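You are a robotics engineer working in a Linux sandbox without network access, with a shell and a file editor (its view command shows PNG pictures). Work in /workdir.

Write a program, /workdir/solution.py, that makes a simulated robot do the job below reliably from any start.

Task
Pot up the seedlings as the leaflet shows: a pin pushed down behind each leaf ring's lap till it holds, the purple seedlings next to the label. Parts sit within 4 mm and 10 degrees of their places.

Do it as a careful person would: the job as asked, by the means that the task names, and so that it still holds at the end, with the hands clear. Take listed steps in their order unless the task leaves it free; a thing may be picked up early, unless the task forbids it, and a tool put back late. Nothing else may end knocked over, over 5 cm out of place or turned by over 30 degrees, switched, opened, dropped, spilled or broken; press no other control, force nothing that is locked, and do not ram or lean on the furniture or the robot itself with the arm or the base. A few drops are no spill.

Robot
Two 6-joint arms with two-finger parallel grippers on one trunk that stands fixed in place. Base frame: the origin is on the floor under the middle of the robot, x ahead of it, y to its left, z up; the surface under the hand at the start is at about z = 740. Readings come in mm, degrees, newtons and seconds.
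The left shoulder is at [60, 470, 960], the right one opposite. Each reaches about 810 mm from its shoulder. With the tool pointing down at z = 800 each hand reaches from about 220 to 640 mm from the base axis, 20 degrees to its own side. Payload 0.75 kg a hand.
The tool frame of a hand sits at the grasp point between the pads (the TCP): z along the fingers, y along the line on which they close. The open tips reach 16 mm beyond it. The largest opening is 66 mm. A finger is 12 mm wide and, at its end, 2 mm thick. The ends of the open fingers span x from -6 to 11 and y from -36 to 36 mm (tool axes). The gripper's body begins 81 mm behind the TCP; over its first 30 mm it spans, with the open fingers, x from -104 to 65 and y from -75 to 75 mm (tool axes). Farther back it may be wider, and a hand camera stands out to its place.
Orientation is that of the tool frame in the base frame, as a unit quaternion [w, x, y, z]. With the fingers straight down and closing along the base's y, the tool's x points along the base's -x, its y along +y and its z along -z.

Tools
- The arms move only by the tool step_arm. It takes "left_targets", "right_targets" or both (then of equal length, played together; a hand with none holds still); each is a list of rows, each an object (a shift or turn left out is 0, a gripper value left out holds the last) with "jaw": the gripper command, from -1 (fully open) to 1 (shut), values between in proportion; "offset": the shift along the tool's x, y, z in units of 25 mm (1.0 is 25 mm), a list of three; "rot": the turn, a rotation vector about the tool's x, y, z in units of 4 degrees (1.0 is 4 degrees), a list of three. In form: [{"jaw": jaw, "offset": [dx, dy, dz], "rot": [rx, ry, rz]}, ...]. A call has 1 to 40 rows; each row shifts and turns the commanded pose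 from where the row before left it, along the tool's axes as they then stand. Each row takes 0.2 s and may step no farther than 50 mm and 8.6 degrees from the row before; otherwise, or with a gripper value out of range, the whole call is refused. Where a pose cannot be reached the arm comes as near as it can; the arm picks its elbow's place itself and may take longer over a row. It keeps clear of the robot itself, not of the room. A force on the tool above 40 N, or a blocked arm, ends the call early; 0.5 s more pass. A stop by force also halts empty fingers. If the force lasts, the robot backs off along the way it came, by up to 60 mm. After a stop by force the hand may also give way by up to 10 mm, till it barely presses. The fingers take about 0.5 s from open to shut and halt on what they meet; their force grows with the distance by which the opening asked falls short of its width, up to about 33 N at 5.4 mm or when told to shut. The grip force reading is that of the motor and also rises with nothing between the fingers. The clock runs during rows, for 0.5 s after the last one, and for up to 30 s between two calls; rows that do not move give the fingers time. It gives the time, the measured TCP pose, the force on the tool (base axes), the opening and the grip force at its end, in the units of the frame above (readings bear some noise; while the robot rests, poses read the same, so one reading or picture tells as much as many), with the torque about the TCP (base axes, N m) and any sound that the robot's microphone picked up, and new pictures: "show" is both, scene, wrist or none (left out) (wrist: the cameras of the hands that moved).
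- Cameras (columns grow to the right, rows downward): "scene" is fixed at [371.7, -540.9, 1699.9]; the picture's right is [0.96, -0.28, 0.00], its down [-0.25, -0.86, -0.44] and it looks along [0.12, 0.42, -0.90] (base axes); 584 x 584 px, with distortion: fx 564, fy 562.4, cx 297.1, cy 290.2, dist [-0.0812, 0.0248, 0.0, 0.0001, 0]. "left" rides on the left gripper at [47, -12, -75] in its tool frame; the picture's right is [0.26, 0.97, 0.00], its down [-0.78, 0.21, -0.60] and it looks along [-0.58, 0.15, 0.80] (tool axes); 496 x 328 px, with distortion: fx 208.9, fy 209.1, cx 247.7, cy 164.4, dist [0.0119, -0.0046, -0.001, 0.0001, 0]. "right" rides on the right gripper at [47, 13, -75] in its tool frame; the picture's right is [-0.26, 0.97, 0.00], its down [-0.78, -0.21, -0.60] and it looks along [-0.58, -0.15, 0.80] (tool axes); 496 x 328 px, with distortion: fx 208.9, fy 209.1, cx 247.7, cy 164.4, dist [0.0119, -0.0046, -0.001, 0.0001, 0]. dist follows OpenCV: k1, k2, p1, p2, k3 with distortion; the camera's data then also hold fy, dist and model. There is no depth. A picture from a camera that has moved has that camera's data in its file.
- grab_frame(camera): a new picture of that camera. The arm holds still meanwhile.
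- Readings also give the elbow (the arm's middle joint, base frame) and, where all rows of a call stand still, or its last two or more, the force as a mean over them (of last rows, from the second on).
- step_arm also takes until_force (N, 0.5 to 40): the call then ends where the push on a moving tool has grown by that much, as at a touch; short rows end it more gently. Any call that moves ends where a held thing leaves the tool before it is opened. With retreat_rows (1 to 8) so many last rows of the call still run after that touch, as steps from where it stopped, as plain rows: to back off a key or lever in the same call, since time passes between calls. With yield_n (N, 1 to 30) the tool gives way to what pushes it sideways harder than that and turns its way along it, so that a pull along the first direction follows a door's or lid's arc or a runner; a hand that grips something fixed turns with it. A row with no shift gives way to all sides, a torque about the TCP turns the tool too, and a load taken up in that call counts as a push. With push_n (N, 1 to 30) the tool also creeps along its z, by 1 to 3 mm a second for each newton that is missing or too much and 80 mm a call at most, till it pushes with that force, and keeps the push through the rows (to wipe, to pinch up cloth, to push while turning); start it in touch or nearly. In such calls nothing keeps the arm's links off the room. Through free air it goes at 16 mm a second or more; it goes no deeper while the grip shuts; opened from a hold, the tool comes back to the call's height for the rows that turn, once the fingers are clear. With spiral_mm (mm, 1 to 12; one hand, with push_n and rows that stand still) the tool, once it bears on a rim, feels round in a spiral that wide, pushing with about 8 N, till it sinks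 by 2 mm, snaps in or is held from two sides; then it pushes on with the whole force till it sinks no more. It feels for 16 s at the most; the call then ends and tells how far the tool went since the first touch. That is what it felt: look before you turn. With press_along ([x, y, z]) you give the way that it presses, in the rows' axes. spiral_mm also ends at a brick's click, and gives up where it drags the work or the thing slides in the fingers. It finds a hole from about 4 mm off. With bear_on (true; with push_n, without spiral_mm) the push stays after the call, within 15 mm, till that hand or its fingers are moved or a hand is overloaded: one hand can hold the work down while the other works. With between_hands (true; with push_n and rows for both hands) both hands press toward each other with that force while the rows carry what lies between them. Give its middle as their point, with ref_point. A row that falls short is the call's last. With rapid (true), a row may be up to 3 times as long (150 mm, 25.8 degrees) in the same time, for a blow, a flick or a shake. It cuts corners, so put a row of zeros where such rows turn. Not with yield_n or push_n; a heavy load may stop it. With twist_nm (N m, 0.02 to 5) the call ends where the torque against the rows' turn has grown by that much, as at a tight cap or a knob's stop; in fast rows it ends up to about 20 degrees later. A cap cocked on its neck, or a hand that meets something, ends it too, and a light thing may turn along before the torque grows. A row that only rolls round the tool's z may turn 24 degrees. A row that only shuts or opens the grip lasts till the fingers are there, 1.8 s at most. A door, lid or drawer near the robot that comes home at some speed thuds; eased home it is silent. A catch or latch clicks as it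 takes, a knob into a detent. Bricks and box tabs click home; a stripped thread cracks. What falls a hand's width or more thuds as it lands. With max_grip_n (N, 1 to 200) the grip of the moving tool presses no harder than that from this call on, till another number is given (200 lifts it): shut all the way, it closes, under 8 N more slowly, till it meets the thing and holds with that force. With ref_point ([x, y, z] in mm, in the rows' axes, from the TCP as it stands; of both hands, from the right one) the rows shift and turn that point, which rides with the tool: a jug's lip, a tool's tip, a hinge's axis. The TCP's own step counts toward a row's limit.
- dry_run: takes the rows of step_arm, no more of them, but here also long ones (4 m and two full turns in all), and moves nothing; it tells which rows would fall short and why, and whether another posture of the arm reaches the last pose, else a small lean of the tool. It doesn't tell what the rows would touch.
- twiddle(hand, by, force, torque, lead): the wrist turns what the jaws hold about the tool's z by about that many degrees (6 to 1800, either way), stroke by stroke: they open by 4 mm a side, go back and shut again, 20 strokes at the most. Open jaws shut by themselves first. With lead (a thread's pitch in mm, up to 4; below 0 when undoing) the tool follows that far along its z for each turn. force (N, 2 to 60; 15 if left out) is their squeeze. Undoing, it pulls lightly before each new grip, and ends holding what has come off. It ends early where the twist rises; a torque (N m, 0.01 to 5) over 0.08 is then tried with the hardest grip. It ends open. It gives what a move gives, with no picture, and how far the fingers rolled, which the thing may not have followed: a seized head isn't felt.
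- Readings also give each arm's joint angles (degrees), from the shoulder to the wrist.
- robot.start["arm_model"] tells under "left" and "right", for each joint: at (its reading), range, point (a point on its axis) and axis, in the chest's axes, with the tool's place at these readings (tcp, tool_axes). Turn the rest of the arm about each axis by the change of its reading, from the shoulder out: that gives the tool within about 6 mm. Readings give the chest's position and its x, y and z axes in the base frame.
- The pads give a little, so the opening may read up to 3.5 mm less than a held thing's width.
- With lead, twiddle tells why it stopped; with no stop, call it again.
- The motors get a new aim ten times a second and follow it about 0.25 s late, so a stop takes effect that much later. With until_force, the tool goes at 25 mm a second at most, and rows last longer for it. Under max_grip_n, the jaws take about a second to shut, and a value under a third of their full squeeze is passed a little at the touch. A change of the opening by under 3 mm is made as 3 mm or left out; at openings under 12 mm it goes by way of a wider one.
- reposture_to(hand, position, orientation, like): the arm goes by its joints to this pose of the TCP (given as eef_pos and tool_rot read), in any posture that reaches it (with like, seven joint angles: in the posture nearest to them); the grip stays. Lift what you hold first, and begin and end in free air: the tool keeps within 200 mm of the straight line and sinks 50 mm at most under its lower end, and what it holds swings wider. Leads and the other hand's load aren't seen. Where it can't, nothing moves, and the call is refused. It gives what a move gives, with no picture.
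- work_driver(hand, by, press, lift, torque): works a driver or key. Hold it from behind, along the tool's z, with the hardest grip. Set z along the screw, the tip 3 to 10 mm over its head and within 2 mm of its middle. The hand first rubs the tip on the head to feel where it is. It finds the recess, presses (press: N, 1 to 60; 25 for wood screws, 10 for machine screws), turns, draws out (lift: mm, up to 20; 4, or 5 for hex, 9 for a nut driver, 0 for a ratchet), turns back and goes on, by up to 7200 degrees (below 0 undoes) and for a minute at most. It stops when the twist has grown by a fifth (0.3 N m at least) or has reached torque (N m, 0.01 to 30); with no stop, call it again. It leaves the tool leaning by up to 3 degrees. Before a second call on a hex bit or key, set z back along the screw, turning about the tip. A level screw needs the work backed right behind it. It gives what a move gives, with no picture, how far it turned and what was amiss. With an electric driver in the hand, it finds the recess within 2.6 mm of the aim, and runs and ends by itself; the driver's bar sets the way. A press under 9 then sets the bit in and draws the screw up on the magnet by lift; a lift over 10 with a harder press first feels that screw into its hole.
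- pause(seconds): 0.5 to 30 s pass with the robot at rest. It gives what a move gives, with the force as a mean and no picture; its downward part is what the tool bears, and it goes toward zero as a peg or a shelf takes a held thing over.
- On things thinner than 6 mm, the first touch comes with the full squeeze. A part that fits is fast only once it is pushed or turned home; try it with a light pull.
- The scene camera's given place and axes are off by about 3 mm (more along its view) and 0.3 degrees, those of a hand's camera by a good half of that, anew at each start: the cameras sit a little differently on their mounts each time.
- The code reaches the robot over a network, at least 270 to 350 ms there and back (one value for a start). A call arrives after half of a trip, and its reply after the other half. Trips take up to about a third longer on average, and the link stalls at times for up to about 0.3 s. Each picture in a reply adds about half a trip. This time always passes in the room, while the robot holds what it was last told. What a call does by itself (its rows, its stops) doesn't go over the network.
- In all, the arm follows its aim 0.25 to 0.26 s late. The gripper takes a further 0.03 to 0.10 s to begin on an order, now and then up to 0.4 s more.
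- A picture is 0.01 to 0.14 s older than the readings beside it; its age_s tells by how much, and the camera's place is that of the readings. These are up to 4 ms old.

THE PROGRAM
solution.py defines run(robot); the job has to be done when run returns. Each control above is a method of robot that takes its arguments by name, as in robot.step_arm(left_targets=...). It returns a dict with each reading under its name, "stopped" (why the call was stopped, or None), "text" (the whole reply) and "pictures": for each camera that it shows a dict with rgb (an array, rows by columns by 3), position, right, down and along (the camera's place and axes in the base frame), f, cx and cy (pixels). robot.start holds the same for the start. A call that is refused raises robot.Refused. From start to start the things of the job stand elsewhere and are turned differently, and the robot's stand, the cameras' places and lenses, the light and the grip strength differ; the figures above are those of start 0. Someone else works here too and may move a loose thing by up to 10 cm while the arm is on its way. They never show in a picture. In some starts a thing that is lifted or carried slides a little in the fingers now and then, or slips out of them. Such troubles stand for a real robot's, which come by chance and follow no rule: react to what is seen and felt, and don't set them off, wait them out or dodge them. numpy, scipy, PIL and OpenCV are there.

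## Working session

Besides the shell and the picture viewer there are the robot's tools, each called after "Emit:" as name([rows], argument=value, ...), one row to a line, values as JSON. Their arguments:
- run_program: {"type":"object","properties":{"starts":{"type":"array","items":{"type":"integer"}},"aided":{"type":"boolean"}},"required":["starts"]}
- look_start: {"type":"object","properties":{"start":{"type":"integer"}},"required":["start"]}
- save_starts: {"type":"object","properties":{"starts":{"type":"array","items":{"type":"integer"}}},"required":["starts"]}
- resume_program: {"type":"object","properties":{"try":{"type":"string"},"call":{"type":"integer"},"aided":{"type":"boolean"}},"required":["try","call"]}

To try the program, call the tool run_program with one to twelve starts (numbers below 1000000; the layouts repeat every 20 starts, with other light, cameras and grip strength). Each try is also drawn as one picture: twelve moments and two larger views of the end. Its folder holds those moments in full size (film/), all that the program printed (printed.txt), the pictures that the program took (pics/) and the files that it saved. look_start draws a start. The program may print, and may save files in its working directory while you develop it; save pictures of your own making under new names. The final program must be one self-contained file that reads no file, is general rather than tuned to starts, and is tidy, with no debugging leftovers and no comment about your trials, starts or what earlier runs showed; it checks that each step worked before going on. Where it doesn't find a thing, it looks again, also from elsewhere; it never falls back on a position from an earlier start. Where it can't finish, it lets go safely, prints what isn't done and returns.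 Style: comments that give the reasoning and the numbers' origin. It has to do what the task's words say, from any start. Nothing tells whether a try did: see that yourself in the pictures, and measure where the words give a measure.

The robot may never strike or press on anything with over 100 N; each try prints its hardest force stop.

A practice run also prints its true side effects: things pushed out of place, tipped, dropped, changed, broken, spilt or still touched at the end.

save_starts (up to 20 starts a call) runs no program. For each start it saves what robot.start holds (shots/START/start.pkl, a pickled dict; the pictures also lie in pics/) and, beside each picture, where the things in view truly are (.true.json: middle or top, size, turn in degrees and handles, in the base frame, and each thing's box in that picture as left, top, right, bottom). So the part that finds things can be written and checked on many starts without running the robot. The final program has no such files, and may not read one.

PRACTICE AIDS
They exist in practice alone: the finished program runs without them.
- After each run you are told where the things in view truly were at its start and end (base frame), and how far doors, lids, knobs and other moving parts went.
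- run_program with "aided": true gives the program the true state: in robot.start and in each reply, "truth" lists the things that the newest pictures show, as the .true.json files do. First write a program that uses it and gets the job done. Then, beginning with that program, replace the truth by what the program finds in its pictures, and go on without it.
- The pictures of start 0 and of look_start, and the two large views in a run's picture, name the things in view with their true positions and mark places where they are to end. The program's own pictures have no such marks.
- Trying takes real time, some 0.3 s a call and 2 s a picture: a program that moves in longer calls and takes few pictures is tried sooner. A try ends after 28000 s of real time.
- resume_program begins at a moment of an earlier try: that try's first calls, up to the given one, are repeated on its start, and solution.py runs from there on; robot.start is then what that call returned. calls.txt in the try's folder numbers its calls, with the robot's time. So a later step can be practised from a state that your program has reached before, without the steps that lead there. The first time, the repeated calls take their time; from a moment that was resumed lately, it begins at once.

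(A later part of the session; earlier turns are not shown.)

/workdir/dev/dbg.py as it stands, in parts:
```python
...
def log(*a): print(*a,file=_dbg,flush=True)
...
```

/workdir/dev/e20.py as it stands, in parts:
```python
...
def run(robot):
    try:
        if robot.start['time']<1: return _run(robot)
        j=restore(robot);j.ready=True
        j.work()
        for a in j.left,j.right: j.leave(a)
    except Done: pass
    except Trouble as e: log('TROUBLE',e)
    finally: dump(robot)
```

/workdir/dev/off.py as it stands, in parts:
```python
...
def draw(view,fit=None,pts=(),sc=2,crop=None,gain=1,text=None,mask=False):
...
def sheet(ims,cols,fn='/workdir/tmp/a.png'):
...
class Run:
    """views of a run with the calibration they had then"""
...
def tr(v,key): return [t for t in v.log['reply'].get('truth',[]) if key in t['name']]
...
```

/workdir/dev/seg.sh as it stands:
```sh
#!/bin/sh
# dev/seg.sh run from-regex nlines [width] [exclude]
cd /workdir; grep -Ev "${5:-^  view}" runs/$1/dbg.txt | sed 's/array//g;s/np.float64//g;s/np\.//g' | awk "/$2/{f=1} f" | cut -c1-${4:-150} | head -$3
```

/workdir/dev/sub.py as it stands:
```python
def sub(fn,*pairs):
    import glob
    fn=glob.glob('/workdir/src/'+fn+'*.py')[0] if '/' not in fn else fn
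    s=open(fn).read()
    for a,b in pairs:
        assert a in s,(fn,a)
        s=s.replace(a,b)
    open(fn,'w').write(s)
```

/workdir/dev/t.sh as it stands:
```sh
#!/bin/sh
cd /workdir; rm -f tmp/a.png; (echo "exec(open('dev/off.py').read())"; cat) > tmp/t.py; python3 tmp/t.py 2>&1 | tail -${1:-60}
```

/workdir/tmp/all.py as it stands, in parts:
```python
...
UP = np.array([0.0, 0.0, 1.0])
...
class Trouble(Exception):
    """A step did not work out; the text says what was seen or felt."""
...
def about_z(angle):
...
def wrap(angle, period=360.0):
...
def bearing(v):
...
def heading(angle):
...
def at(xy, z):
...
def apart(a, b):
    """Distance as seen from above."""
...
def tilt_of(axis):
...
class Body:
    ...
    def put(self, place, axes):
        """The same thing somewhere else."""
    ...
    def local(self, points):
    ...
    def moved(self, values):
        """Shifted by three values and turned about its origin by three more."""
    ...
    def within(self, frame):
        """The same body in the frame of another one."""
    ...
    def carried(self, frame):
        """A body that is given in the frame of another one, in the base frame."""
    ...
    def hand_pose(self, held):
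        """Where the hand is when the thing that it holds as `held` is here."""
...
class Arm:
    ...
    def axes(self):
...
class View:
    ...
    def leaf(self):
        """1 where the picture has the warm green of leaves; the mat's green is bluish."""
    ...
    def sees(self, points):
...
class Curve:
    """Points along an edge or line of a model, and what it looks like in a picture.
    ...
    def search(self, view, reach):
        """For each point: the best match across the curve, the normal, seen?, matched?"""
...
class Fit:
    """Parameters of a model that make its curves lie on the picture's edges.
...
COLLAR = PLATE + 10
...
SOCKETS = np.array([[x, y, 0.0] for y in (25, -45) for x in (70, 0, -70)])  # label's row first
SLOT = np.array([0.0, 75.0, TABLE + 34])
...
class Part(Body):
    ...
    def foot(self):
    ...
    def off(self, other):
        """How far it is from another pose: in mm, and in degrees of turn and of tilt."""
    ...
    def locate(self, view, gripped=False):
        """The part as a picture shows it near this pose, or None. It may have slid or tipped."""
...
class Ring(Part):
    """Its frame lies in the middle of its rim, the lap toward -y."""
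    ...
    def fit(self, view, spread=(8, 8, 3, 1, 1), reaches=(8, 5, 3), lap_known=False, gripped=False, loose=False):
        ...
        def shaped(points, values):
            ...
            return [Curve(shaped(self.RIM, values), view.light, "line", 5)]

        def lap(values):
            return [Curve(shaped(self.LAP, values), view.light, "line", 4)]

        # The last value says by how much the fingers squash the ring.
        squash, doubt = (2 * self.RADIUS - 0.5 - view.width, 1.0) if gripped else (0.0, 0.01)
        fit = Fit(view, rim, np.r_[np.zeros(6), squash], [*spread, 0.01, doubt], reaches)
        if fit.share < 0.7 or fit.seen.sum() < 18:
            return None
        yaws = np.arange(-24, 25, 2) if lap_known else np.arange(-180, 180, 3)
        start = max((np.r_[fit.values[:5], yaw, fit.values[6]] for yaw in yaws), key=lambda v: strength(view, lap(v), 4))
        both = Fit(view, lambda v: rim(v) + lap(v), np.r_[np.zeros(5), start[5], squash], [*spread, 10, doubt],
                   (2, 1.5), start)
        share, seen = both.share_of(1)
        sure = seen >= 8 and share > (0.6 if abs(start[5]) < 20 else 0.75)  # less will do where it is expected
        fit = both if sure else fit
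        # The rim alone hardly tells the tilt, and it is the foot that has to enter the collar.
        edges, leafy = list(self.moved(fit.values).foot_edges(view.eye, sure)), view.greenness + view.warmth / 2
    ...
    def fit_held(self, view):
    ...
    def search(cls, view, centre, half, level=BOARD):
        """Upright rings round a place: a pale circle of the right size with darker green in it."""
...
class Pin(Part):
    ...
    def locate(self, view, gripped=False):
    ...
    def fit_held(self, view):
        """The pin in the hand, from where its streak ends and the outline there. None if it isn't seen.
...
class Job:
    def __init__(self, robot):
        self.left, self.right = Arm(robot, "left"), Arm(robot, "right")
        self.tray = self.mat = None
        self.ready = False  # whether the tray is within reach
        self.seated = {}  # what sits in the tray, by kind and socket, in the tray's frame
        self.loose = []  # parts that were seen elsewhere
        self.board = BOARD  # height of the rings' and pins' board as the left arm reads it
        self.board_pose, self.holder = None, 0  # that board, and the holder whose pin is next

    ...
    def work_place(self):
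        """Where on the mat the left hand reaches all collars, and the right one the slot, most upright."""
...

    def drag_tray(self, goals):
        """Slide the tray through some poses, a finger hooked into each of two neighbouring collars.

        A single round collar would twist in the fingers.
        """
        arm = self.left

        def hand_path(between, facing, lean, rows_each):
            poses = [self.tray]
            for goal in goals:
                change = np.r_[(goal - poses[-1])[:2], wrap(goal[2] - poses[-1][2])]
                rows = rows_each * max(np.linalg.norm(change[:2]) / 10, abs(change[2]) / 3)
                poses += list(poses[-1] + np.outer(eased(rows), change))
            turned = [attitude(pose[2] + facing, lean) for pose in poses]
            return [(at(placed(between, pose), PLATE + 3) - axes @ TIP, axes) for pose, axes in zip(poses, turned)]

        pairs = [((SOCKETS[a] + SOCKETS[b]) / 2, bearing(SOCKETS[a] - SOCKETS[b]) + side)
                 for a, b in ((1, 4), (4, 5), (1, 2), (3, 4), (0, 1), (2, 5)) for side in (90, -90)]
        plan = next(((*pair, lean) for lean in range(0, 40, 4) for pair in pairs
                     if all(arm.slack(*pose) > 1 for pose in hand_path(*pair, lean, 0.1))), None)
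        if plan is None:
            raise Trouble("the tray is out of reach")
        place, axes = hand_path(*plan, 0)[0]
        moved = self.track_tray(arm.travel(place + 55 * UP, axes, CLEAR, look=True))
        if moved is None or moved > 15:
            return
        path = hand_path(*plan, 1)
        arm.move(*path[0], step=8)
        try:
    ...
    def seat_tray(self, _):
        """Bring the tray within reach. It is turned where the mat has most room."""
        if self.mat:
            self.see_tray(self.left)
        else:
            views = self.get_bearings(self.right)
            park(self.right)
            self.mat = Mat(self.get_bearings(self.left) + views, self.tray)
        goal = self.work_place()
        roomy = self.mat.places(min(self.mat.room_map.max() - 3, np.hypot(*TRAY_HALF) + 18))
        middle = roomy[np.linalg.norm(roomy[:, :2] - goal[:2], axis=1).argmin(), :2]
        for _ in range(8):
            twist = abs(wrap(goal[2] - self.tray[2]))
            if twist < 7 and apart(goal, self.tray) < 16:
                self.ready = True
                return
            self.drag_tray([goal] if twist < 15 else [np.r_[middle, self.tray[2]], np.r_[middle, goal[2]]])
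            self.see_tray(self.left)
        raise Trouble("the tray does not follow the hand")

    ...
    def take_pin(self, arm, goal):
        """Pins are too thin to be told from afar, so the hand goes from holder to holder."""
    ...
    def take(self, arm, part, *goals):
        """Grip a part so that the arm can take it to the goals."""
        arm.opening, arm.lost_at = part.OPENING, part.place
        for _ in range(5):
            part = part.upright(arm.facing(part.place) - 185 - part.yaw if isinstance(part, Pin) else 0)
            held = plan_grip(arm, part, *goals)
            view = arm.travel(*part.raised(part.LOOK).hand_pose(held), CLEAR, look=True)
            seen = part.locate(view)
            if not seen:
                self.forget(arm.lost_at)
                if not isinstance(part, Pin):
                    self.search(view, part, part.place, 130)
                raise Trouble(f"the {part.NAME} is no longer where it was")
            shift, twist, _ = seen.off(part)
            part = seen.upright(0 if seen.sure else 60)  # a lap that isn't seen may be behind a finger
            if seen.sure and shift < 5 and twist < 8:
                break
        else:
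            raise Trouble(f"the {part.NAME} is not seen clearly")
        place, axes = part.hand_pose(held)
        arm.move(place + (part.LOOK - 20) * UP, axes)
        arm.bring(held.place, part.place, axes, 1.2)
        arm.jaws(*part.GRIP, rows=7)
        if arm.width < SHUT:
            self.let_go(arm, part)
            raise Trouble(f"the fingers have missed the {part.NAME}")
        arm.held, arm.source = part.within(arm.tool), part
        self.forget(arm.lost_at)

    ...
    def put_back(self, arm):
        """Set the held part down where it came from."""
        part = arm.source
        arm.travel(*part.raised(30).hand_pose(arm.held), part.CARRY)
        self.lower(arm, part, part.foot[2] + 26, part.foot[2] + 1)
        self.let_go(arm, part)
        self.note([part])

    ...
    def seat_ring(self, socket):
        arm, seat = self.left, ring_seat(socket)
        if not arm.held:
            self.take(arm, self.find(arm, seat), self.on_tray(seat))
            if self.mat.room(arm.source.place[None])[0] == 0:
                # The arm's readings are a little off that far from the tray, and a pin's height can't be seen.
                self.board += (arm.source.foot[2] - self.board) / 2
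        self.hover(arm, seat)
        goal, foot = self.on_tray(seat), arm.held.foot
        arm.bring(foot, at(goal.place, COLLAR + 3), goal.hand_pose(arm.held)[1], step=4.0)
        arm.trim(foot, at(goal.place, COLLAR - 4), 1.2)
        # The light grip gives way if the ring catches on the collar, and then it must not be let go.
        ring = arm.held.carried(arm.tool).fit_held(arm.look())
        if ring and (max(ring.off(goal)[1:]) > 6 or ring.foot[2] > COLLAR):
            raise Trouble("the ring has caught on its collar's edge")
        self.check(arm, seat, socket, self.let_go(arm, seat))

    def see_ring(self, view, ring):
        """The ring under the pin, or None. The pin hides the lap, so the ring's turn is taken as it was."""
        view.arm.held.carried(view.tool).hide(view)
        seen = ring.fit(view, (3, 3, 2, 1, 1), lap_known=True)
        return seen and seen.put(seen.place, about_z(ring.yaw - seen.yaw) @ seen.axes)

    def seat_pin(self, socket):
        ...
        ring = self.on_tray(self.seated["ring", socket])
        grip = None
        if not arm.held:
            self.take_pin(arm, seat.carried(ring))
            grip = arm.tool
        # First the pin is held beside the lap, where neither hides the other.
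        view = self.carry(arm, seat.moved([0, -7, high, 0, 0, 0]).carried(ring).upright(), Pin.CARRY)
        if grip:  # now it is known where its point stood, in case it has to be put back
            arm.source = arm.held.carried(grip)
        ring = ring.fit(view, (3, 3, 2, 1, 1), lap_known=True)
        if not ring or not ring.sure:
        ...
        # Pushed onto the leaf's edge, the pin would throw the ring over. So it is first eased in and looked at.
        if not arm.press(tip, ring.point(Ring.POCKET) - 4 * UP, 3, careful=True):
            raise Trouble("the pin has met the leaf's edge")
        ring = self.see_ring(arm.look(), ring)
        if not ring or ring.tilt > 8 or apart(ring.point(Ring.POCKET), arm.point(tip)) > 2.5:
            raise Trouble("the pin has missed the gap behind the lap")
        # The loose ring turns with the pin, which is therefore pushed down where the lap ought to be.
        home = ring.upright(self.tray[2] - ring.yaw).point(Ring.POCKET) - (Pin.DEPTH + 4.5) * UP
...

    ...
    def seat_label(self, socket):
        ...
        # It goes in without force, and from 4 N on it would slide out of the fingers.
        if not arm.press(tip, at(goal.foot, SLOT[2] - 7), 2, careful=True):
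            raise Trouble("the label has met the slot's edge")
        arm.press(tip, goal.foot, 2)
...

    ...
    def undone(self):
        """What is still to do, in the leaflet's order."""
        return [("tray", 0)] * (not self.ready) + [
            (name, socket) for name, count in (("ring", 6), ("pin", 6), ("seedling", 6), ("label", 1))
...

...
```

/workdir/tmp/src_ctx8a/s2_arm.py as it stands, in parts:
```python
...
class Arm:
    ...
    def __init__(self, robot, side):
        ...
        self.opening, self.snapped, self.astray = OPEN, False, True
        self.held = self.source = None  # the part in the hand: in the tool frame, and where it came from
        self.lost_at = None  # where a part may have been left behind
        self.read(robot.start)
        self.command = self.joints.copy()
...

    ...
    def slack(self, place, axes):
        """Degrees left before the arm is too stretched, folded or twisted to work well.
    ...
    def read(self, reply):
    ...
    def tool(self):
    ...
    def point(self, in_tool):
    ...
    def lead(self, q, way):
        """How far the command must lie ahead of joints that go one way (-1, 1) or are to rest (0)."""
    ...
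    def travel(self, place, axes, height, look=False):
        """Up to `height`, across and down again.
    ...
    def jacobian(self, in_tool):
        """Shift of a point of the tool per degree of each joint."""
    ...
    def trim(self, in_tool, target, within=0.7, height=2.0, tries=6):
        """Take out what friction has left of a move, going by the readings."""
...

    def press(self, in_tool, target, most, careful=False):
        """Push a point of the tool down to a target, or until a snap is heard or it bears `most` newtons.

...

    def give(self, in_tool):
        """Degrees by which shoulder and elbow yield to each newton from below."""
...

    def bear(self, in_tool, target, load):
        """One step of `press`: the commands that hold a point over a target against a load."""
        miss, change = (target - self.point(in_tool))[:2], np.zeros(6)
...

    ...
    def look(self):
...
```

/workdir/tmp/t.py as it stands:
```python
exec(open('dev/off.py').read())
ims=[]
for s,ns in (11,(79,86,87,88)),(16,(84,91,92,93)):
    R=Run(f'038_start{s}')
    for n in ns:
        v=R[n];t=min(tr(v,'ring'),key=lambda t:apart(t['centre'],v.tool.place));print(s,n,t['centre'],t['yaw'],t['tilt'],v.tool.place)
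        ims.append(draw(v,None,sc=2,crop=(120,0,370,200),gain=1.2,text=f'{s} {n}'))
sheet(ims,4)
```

View /workdir/tmp/a.png

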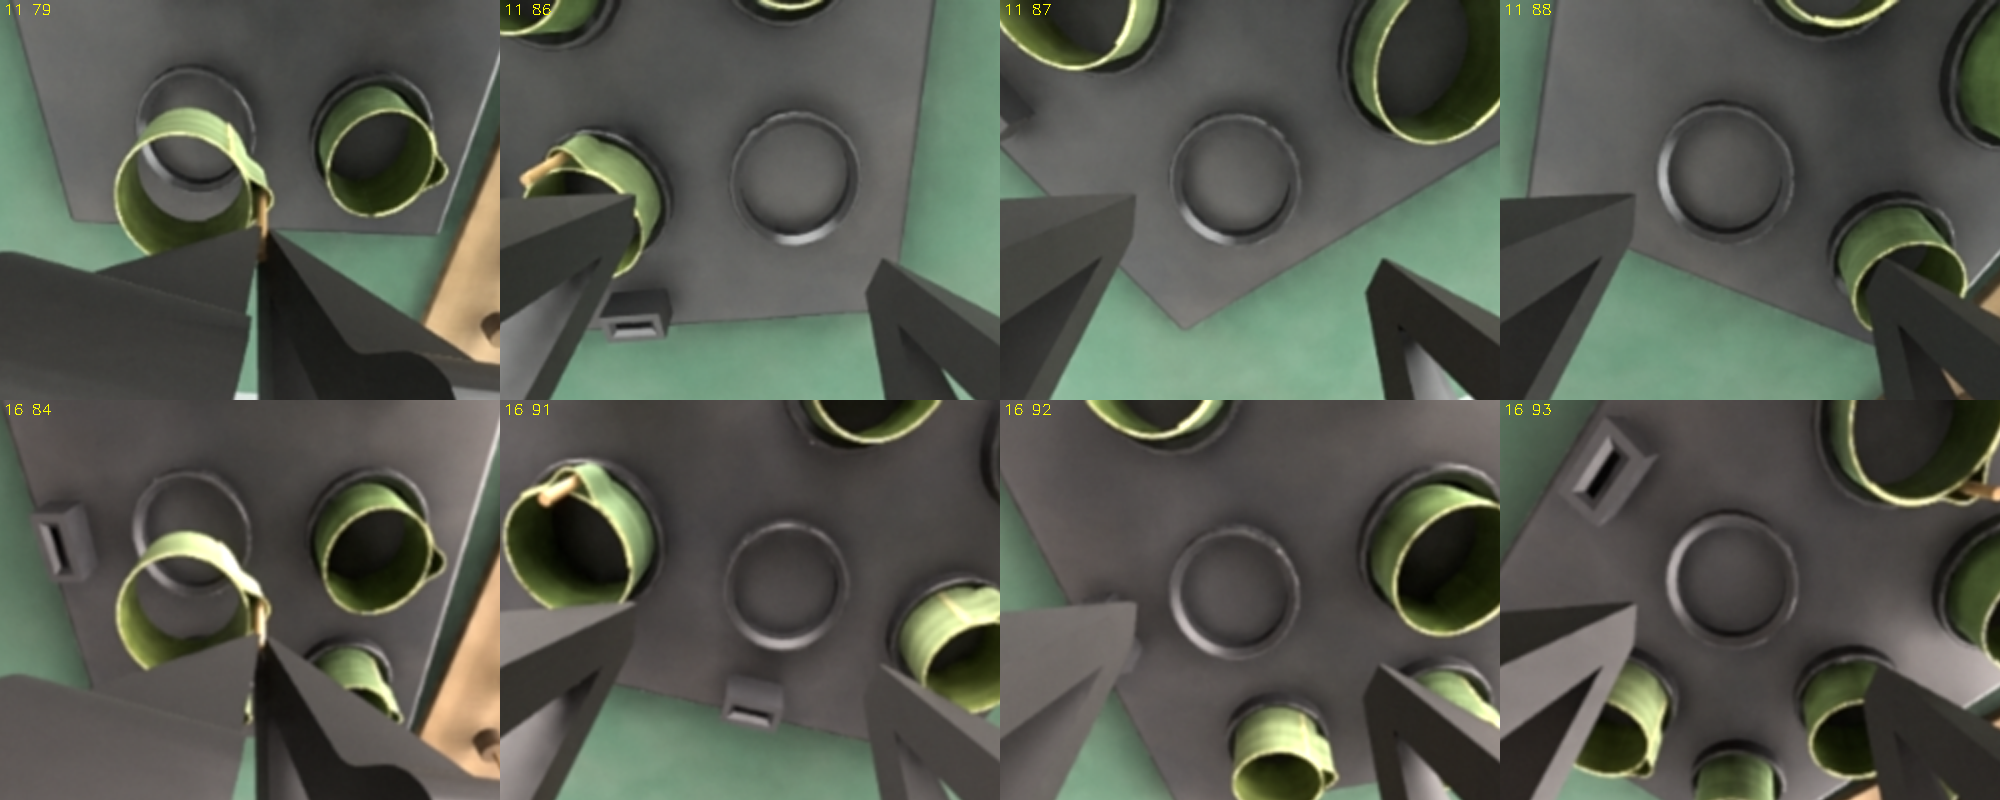

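```bash
cd /workdir && cat > tmp/ed.py <<'E'
exec(open('dev/sub.py').read())
s=open('src/s2_arm.py').read()
a=s.index('    def press(');b=s.index('    def give(')
s=s[:a]+'''    def ease(self, in_tool, target):
        """Let a point of the tool sink to a target in the smallest steps that friction allows, lined up before each.

        1.2 N are a step of 2 or 3 mm in free air. It ends early where 3 N more don't move it.
        """
        load = enough = 1.2
        for _ in range(25):
            if self.point(in_tool)[2] < target[2] or load > enough + 3:
                break
            arc = self.jacobian(in_tool)[:, 1]  # the shoulder's arc leads inward, so each step starts farther out
            aim = target + 1.3 * arc / arc[2]
            self.trim(in_tool, aim, 0.7, np.inf, 3)
            height = self.point(in_tool)[2]
            self.bear(in_tool, aim, load)
            load, enough = (load, load) if self.point(in_tool)[2] < height - 0.8 else (load + 0.65, enough)

    def press(self, in_tool, target, most):
        """Push a point of the tool down to a target, or until a snap is heard or it bears `most` newtons.

        Sending the tool deeper would not do: under load the shoulder lags behind and the wrist
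        doesn't, which swings the tips out by half the lag. So the load is put on shoulder and
        elbow in small steps, and the wrist keeps the point over the target.
        """
        load, self.snapped = 0.0, False
        for _ in range(50):
            if self.snapped or load > most or self.point(in_tool)[2] < target[2]:
                break
            arc = self.jacobian(in_tool)[:, 1]
            self.bear(in_tool, target + arc / arc[2], 1.5 + 1.2 * load)
            load = max((self.command - self.joints - self.lead(self.joints, 1))[1] / self.give(in_tool)[1], 0)
        for rest in np.arange(load - 6, 0, -6):
            self.bear(in_tool, target, rest)

'''+s[b:]
s=s.replace('"""One step of `press`: the commands that hold a point over a target against a load."""','"""Hold a point of the tool over a target, and bear down on it with a load."""')
s=s.replace('''        self.held = self.source = None  # the part in the hand: in the tool frame, and where it came from
''','''        self.held = self.source = None  # the part in the hand: in the tool frame, and where it came from
        self.grip = None  # the tool's pose when it took that part
''')
open('src/s2_arm.py','w').write(s)
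sub('s5',
('''        if fit.share < 0.7 or fit.seen.sum() < 18:
            return None
''','''        wall = shaped(self.RIM - 5 * UP, fit.values)  # an empty collar has a pale rim, too, but isn't green
        if fit.share < 0.7 or fit.seen.sum() < 18 or view.read(view.leaf(), wall) @ view.sees(wall) < 6:
            return None
'''))
sub('s9',
('''        arm.held, arm.source = part.within(arm.tool), part
''','''        arm.held, arm.source, arm.grip = part.within(arm.tool), part, arm.tool
'''),
('''        part = arm.source
        arm.travel(''','''        part = arm.source
        if arm.slack(*part.hand_pose(arm.held)) < -5:  # it has swung too far in the fingers to be set upright there
            part = part.put(part.place, arm.grip.axes @ arm.held.axes)
        arm.travel('''),
('''        arm.trim(foot, at(goal.place, COLLAR - 4), 1.2)
        # The light grip gives way if the ring catches on the collar, and then it must not be let go.
        ring = arm.held.carried(arm.tool).fit_held(arm.look())
        if ring and (max(ring.off(goal)[1:]) > 6 or ring.foot[2] > COLLAR):
            raise Trouble("the ring has caught on its collar's edge")
''','''        # Squashed, it may rub on the collar and tip in the light grip; let go, it is round again and drops in.
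        arm.trim(foot, at(goal.place, COLLAR - 4), 1.2)
'''),
('''    def see_ring(self, view, ring):''','''    def see_ring(self, view, ring, tilt=1.0):'''),
('''        seen = ring.fit(view, (3, 3, 2, 1, 1), lap_known=True)
        return seen and''','''        seen = ring.fit(view, (3, 3, 2, tilt, tilt), lap_known=True)
        return seen and'''),
('''        grip = None
        if not arm.held:
            self.take_pin(arm, seat.carried(ring))
            grip = arm.tool
''','''        fresh = not arm.held
        if fresh:
            self.take_pin(arm, seat.carried(ring))
'''),
('''        if grip:  # now it is known where its point stood, in case it has to be put back
            arm.source = arm.held.carried(grip)''','''        if fresh:  # now it is known where its point stood, in case it has to be put back
            arm.source = arm.held.carried(arm.grip)'''),
('''        if not arm.press(tip, ring.point(Ring.POCKET) - 4 * UP, 3, careful=True):
            raise Trouble("the pin has met the leaf's edge")
        ring = self.see_ring(arm.look(), ring)
        if not ring or ring.tilt > 8 or apart(ring.point(Ring.POCKET), arm.point(tip)) > 2.5:
            raise Trouble("the pin has missed the gap behind the lap")
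''','''        # Once it is in, it may tilt the ring a little, but must not be drawn back: the ring would come along.
        arm.ease(tip, ring.point(Ring.POCKET) - 4 * UP)
        seen = self.see_ring(arm.look(), ring, 4.0)
        x, y, z = (seen or ring).local(arm.point(tip))
        if z > -2:
            raise Trouble("the pin has met the leaf's edge")
        if seen and abs(np.hypot(x, y) + Ring.POCKET[1]) > 3.5:
            raise Trouble("the pin has missed the gap behind the lap")
'''),
('''        if not arm.press(tip, at(goal.foot, SLOT[2] - 7), 2, careful=True):
            raise''','''        arm.ease(tip, at(goal.foot, SLOT[2] - 7))
        if arm.point(tip)[2] > SLOT[2] - 4:
            raise'''),
('''        return [("tray", 0)] * (not self.ready) + [''','''        return [("tray", 0)] * (not self.tray_within(2)) + ['''),
)
sub('s8',
('''        self.tray = self.mat = None
        self.ready = False  # whether the tray is within reach
''','''        self.tray = self.goal = self.mat = None  # the tray's pose, where it is best worked on, and the mat
'''),
('''    def drag_tray(self, goals):
        """Slide the tray through some poses, a finger hooked into each of two neighbouring collars.

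        A single round collar would twist in the fingers.
        """
''','''    def handles(self):
        """The places between two empty collars, and the hand's facings there, in the tray's frame."""
        return [((SOCKETS[a] + SOCKETS[b]) / 2, bearing(SOCKETS[a] - SOCKETS[b]) + side)
                for a, b in ((1, 4), (4, 5), (1, 2), (3, 4), (0, 1), (2, 5)) for side in (90, -90)
                if ("ring", a) not in self.seated and ("ring", b) not in self.seated]

    def tray_within(self, leeway):
        """Whether the tray is near enough to its work place, or can't be dragged any more."""
        return self.goal is not None and (not self.handles() or max(
            apart(self.goal, self.tray) / 16, abs(wrap(self.goal[2] - self.tray[2])) / 7) < leeway)

    def drag_tray(self, goals):
        """Slide the tray through some poses, a finger hooked into each of two neighbouring collars.

        A single round collar would twist in the fingers.
        """
'''),
('''        pairs = [((SOCKETS[a] + SOCKETS[b]) / 2, bearing(SOCKETS[a] - SOCKETS[b]) + side)
                 for a, b in ((1, 4), (4, 5), (1, 2), (3, 4), (0, 1), (2, 5)) for side in (90, -90)]
        plan = next(((*pair, lean) for lean in range(0, 40, 4) for pair in pairs
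                     if all(arm.slack(*pose) > 1 for pose in hand_path(*pair, lean, 0.1))), None)
''','''        plan = next(((*handle, lean) for lean in range(0, 40, 4) for handle in self.handles()
                     if all(arm.slack(*pose) > 1 for pose in hand_path(*handle, lean, 0.1))), None)
'''),
('''        goal = self.work_place()
''','''        goal = self.goal = self.work_place()
'''),
('''            twist = abs(wrap(goal[2] - self.tray[2]))
            if twist < 7 and apart(goal, self.tray) < 16:
                self.ready = True
                return
''','''            if self.tray_within(1):
                return
            twist = abs(wrap(goal[2] - self.tray[2]))
'''))
E
python3 tmp/ed.py; sed -i 's/j=restore(robot);j.ready=True/j=restore(robot);j.goal=j.goal if j.goal is not None else j.tray.copy()/; s/^trace(Arm,.press.,.*/trace(Arm,"press",lambda s,a,r:(s.snapped,(s.point(a[0])-a[1]).round(1)))\ntrace(Arm,"ease",lambda s,a,r:(s.point(a[0])-a[1]).round(1))/' dev/e20.py
dev/t.sh 40 <<'E'
# leaf test on true rings, all pin/ring views
import re as _re
res=[]
for name in ['038_start11','038_start12','038_start13','038_start14','038_start15','038_start16','037_start7','037_start8','037_start9','037_start10']:
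    R=Run(name);o=[]
    for n,l in enumerate(R.log):
        if not _re.search('seat_ring|seat_pin|carry/hover',l['tag']) or l['side']!='left' or l['reply']['time']>900: continue
        v=R[n];T=tr(v,'ring')
        if not T: continue
        t=min(T,key=lambda t:apart(t['centre'],v.tool.place))
        if apart(t['centre'],v.tool.place)>35: continue
        r=Ring(np.array(t['centre'])+17*UP-2.7*heading(t['yaw']-90),about_z(t['yaw']))
        fit=Fit(v,lambda x:[Curve(r.moved(x).point(r.RIM),v.light,'line',5)],np.zeros(6),[8,8,3,1,1,.01],(10,8,5,3))
        if fit.share<.7: continue
        w=r.moved(fit.values).point(r.RIM-5*UP);o.append((round(float(v.read(v.leaf(),w)@v.sees(w))),int(v.sees(w).sum()),n))
    print(name,len(o),sorted(o)[:5])
for s,ns in (11,(86,87,88)),(16,(91,92,93)):
    R=Run(f'038_start{s}')
    for n in ns:
        v=R[n];r=Ring(v.tool.place-45*UP,np.eye(3));print(r.locate(v))
E
```

```text
038_start11 32 [(26, 35, 78), (28, 36, 73), (32, 37, 80), (32, 38, 68), (35, 37, 34)]
038_start12 4 [(32, 36, 36), (34, 36, 35), (34, 60, 23), (43, 60, 29)]
038_start13 20 [(35, 37, 31), (35, 37, 35), (35, 39, 46), (36, 37, 34), (36, 37, 36)]
038_start14 60 [(23, 37, 86), (25, 35, 106), (26, 36, 101), (27, 39, 91), (27, 40, 96)]
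038_start15 55 [(24, 60, 36), (26, 38, 76), (27, 39, 33), (31, 37, 91), (31, 39, 46)]
038_start16 45 [(16, 34, 85), (27, 34, 84), (28, 33, 83), (30, 39, 26), (30, 39, 27)]
037_start7 59 [(18, 31, 92), (18, 60, 27), (20, 36, 91), (22, 33, 74), (23, 32, 79)]
037_start8 54 [(23, 60, 96), (25, 60, 27), (26, 35, 66), (27, 37, 72), (27, 39, 61)]
037_start9 50 [(33, 37, 67), (33, 37, 82), (34, 37, 62), (34, 38, 24), (35, 37, 77)]
037_start10 53 [(23, 60, 30), (26, 36, 70), (29, 37, 75), (30, 37, 90), (31, 60, 99)]
None
None
None
None
None
None
```

```bash
cd /workdir && grep -h "^check" runs/038_start14/dbg.txt runs/038_start15/dbg.txt runs/037_start10/dbg.txt | grep -i "seedl" | sed 's/array//g; s/np.float64//g' | cut -c1-190; dev/seg.sh 038_start14 '## seedling 0' 32 150 'find'
```

```text
check TROUBLE the seedling sits 4.0 mm and 1 degrees off
check ('seedling', 0, (([ 69.3,  25.9, 795.4]), 0.3, 0.3), 'true', ([363.0, 82.0, 795.0], -179.0, 0), 'tray', [([432.0, 108.0, 757.0], -179.0)])
check ('seedling', 1, (([  0.2,  24.5, 795.4]), 0.4, 0.1), 'true', ([431.0, 84.0, 795.0], -179.0, 0), 'tray', [([432.0, 108.0, 757.0], -179.0)])
check ('seedling', 2, (([-68.5,  23.4, 794.7]), -0.7, 0.2), 'true', ([500.0, 85.0, 795.0], 180.0, 0), 'tray', [([432.0, 108.0, 757.0], -179.0)])
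check ('seedling', 3, (([ 69. , -43.7, 795.6]), 1.4, 0.2), 'true', ([362.0, 150.0, 795.0], -178.0, 0), 'tray', [([432.0, 108.0, 757.0], -179.0)])
check ('seedling', 4, (([ -0.6, -45.8, 795. ]), 1.4, 0.1), 'true', ([431.0, 154.0, 795.0], -178.0, 0), 'tray', [([432.0, 108.0, 757.0], -179.0)])
check TROUBLE the seedling sits 4.5 mm and 20 degrees off
check ('seedling', 5, (([-71.9, -44.1, 795.2]), -0.5, 0.2), 'true', ([503.0, 151.0, 795.0], -180.0, 0), 'tray', [([432.0, 108.0, 757.0], -179.0)])
check ('seedling', 0, (([ 69. ,  26.5, 795.3]), 1.0, 0.2), 'true', ([317.0, 44.0, 795.0], -177.0, 0), 'tray', [([385.0, 73.0, 757.0], -178.0)])
check ('seedling', 1, (([ -0.9,  25.7, 795.4]), -0.6, 0.2), 'true', ([387.0, 47.0, 795.0], -179.0, 0), 'tray', [([385.0, 73.0, 757.0], -178.0)])
check ('seedling', 2, (([-68.3,  23.1, 794.6]), 5.5, 0.2), 'true', ([455.0, 52.0, 795.0], -173.0, 0), 'tray', [([385.0, 72.0, 757.0], -178.0)])
check ('seedling', 3, (([ 69.1, -42.8, 795.7]), 1.5, 0.0), 'true', ([315.0, 113.0, 795.0], -177.0, 0), 'tray', [([385.0, 72.0, 757.0], -178.0)])
check TROUBLE the seedling sits 3.9 mm and 0 degrees off
check ('seedling', 4, (([  1.7, -46.3, 795. ]), 1.3, 0.4), 'true', ([382.0, 119.0, 795.0], -177.0, 0), 'tray', [([385.0, 72.0, 757.0], -178.0)])
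check ('seedling', 5, (([-70. , -44.8, 795.2]), -0.4, 0.1), 'true', ([453.0, 120.0, 795.0], -178.0, 0), 'tray', [([385.0, 72.0, 757.0], -178.0)])
check ('seedling', 0, (([ 69.1,  26.5, 794.9]), 0.5, 0.4), 'true', ([317.0, 44.0, 795.0], -177.0, 0), 'tray', [([385.0, 72.0, 757.0], -178.0)])
check ('seedling', 1, (([ -0.5,  25.2, 794.9]), -1.4, 0.4), 'true', ([387.0, 47.0, 795.0], -179.0, 0), 'tray', [([385.0, 72.0, 757.0], -178.0)])
check ('seedling', 2, (([-69. ,  22.4, 794.9]), 4.8, 0.2), 'true', ([455.0, 52.0, 795.0], -173.0, 0), 'tray', [([385.0, 72.0, 757.0], -178.0)])
check ('seedling', 3, (([ 69.2, -43.2, 795.8]), 0.6, 0.2), 'true', ([315.0, 113.0, 795.0], -177.0, 0), 'tray', [([385.0, 72.0, 757.0], -178.0)])
check ('seedling', 4, (([  1.5, -46.2, 795.5]), 0.8, 0.3), 'true', ([382.0, 119.0, 795.0], -177.0, 0), 'tray', [([385.0, 72.0, 757.0], -178.0)])
check ('seedling', 5, (([-70.3, -44.8, 795. ]), -0.5, 0.2), 'true', ([453.0, 120.0, 795.0], -178.0, 0), 'tray', [([385.0, 72.0, 757.0], -178.0)])
check ('seedling', 0, (([ 68.9,  25.6, 795.5]), -0.6, 0.3), 'true', ([271.0, -2.0, 795.0], -180.0, 0), 'tray', [([339.0, 24.0, 757.0], -179.0)])
check ('seedling', 1, (([ -1.2,  27.5, 794.9]), 0.7, 0.6), 'true', ([341.0, -3.0, 795.0], -179.0, 0), 'tray', [([339.0, 24.0, 757.0], -179.0)])
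check ('seedling', 2, (([-72.1,  27.2, 794.3]), -0.3, 0.3), 'true', ([412.0, -2.0, 795.0], -179.0, 0), 'tray', [([339.0, 24.0, 757.0], -179.0)])
check ('seedling', 3, (([ 69.3, -43.2, 795.8]), 0.2, 0.4), 'true', ([269.0, 66.0, 795.0], -179.0, 0), 'tray', [([339.0, 24.0, 757.0], -179.0)])
check ('seedling', 4, (([  0.5, -45. , 795.9]), 0.4, 0.4), 'true', ([339.0, 69.0, 795.0], -179.0, 0), 'tray', [([339.0, 24.0, 757.0], -179.0)])
check ('seedling', 5, (([-71.3, -43. , 795. ]), -0.2, 0.3), 'true', ([410.0, 68.0, 795.0], -179.0, 0), 'tray', [([339.0, 24.0, 757.0], -179.0)])
check ('seedling', 0, (([ 68.3,  25.3, 794.5]), -1.1, 0.3), 'true', ([271.0, -2.0, 795.0], -180.0, 0), 'tray', [([339.0, 24.0, 757.0], -179.0)])
check ('seedling', 1, (([ -1.9,  26.9, 794.5]), -0.3, 0.3), 'true', ([341.0, -3.0, 795.0], -179.0, 0), 'tray', [([339.0, 24.0, 757.0], -179.0)])
check ('seedling', 2, (([-72.2,  27.7, 794. ]), -0.8, 0.3), 'true', ([412.0, -2.0, 795.0], -179.0, 0), 'tray', [([339.0, 24.0, 757.0], -179.0)])
check ('seedling', 3, (([ 69.7, -41.6, 796.3]), -0.3, 0.4), 'true', ([269.0, 66.0, 795.0], -179.0, 0), 'tray', [([339.0, 24.0, 757.0], -179.0)])
check ('seedling', 4, (([  0.8, -44.2, 796. ]), -0.2, 0.2), 'true', ([339.0, 69.0, 795.0], -179.0, 0), 'tray', [([339.0, 24.0, 757.0], -179.0)])
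check ('seedling', 5, (([-71.8, -42.7, 794.3]), -0.4, 0.5), 'true', ([410.0, 68.0, 795.0], -179.0, 0), 'tray', [([339.0, 24.0, 757.0], -179.0)])
## seedling 0 t=804
relay_place (([319. ,  -8.6, 780. ]), -179.6, 0.0)
  view 109 _follow/take/relay t=822
 trim [-0.77 -0.03  1.37] -> [-0.77 -0.03  1.37] 0.0s
take ('seedling', 'at', (([ 398.6, -265.7,  787.6]), 151.9, 0.0), 'true', ([394.0, -262.0, 789.0], 152.0, 0), 'lean 0', 'w', 26.3)
  view 110 _follow/carry/relay t=836
carry (([ 3.8, -0.5,  3.7]), ([ 0.9, -0.7, -0.5]), 'sh 0.72', 'w', 26.0)
 trim [-0.58 -0.88 -0.03] -> [-0.58 -0.88 -0.03] 0.0s
  view 111 _follow/let_go/relay/seat_seedling t=846
  view 112 _follow/take/seat_seedling t=860
 trim [ 1.6  -1.48  1.39] -> [ 1.07 -0.03  1.33] 1.6s
take ('seedling', 'at', (([314.7,  -6.3, 781.6]), 179.0, 0.0), 'true', ([315.0, -7.0, 781.0], 180.0, 1), 'lean 0', 'w', 26.0)
  view 113 _follow/carry/hover t=875
carry (([3.1, 0.1, 4.1]), ([1.4, 0.5, 0.2]), 'sh 0.74', 'w', 26.0)
track_tray (4.3, ([ 431.8,  106.9, -180.5]))
  view 114 _follow/carry/hover t=877
carry (([3. , 0.1, 4.2]), ([-0.1, -0.2, -0. ]), 'sh 0.69', 'w', 26.0)
track_tray (0.4, ([ 431.7,  107.2, -180.5]))
 trim [-0.35 -0.71 -0.4 ] -> [-0.57 -0.02 -0.28] 8.0s
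  view 115 _follow/let_go/seat_seedling t=896
  view 116 _follow/look_at/check t=899
track_tray (0.5, ([ 431.6,  107.7, -180.5]))
  view 117 _follow/look_at/check t=904
track_tray (0.9, ([ 431.7,  106.8, -180.6]))
check TROUBLE the seedling sits 4.0 mm and 1 degrees off
FAILED seedling 0 the seedling sits 4.0 mm and 1 degrees off
## seedling 0 t=904
  view 118 _follow/take/seat_seedling t=909
 trim [-0.2  -0.56  0.61] -> [-0.2  -0.56  0.61] 0.0s
take ('seedling', 'at', (([364.1,  79.6, 795.8]), 179.5, 0.0), 'true', ([365.0, 80.0, 795.0], 180.0, 0), 'lean 0', 'w', 26.3)
  view 119 _follow/carry/hover t=920
carry (([ 3.4,  0.3, 10.9]), ([0.1, 0.4, 0.9]), 'sh 0.71', 'w', 26.3)
```

```bash
cd /workdir && dev/seg.sh 038_start14 '## seedling 5' 30 150 'find'; dev/t.sh <<'E'
R=Run('038_start14');ims=[]
for n in (155,156,157,158,159,160,161,162):
    v=R[n];T=tr(v,'seedl');t=min(T,key=lambda t:apart(t['centre'],v.tool.place));print(n,v.log['tag'],t['centre'],t['yaw'],t['tilt'],v.tool.place,tilt_of(-v.tool.axes[:,2]),bearing(-v.tool.axes[:,0]))
    ims.append(draw(v,None,sc=1.3,crop=(60,0,430,280),gain=1.2,text=f'{n}'))
sheet(ims,4)
E
```

```text
## seedling 5 t=1280
relay_place (([319. ,  -8.6, 780. ]), -179.8, 0.0)
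  view 153 _follow/take/relay t=1296
 trim [0.26 0.43 0.36] -> [0.26 0.43 0.36] 0.0s
take ('seedling', 'at', (([ 399.7, -328.3,  787.9]), -90.5, 0.0), 'true', ([395.0, -326.0, 789.0], -90.0, 2), 'lean 0', 'w', 26.0)
  view 154 _follow/carry/relay t=1315
carry (([ 3.7, -0.6,  4.7]), ([ 0.6, -2.8, -0.8]), 'sh 0.72', 'w', 26.0)
 trim [-2.97 -0.99 -2.1 ] -> [-0.37 -0.67  0.3 ] 1.6s
  view 155 _follow/let_go/relay/seat_seedling t=1327
  view 156 _follow/take/seat_seedling t=1342
 trim [0.26 0.4  0.77] -> [0.26 0.4  0.77] 0.0s
take ('seedling', 'at', (([314.1,  -6.1, 781.6]), 178.2, 0.0), 'true', ([315.0, -6.0, 781.0], 179.0, 1), 'lean 0', 'w', 26.0)
  view 157 _follow/carry/hover t=1356
carry (([4.3, 0.2, 4.4]), ([-0.1,  0.4,  0.4]), 'sh 0.60', 'w', 26.0)
track_tray (1.4, ([ 430.6,  108.8, -179.9]))
  view 158 _follow/carry/hover t=1358
carry (([4.2, 0.2, 4.6]), ([-0.1,  0. , -0.2]), 'sh 0.62', 'w', 26.0)
track_tray (1.1, ([ 430.2,  109. , -180.2]))
 trim [0.21 0.04 0.04] -> [0.21 0.04 0.04] 0.0s
  view 159 _follow/let_go/seat_seedling t=1368
  view 160 _follow/look_at/check t=1371
track_tray (None, ([ 430.2,  109. , -180.2]))
  view 161 _follow/look_at/check t=1377
track_tray (2.3, ([ 430. ,  108. , -179.7]))
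check TROUBLE the seedling sits 4.5 mm and 20 degrees off
FAILED seedling 5 the seedling sits 4.5 mm and 20 degrees off
## seedling 5 t=1377
  view 162 _follow/take/seat_seedling t=1383
 trim [-0.16 -0.06  0.59] -> [-0.16 -0.06  0.59] 0.0s
take ('seedling', 'at', (([501.8, 149.3, 795.5]), 159.9, 0.0), 'true', ([502.0, 150.0, 795.0], 161.0, 0), 'lean 0', 'w', 26.5)
155 _follow/let_go/relay/seat_seedling [314.0, -6.0, 781.0] 179.0 0 [319.21 -11.62 854.08] 3.430143018128773 -91.00435149383037
156 _follow/take/seat_seedling [314.0, -6.0, 781.0] 179.0 0 [314.03 -10.81 846.89] 0.39597557250358306 -91.49013593734826
157 _follow/carry/hover [504.0, 156.0, 856.0] -179.0 0 [503.05 151.31 861.68] 0.026195144006988948 -89.69609075190985
158 _follow/carry/hover [502.0, 155.0, 836.0] -178.0 0 [500.89 150.73 841.37] 0.4405631514844511 -89.14797045018315
159 _follow/let_go/seat_seedling [502.0, 150.0, 795.0] 161.0 0 [504.09 146.69 870.65] 1.1057376322949533 -89.61389692191794
160 _follow/look_at/check [502.0, 150.0, 795.0] 161.0 0 [508.96 163.79 883.37] 5.265456975006212 -65.66415205639665
161 _follow/look_at/check [502.0, 150.0, 795.0] 161.0 0 [495.38 168.59 883.85] 4.913895515193557 -5.545813091290718
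162 _follow/take/seat_seedling [502.0, 150.0, 795.0] 161.0 0 [499.19 146.9  869.19] 0.3771783965759798 -109.54322312807427
```

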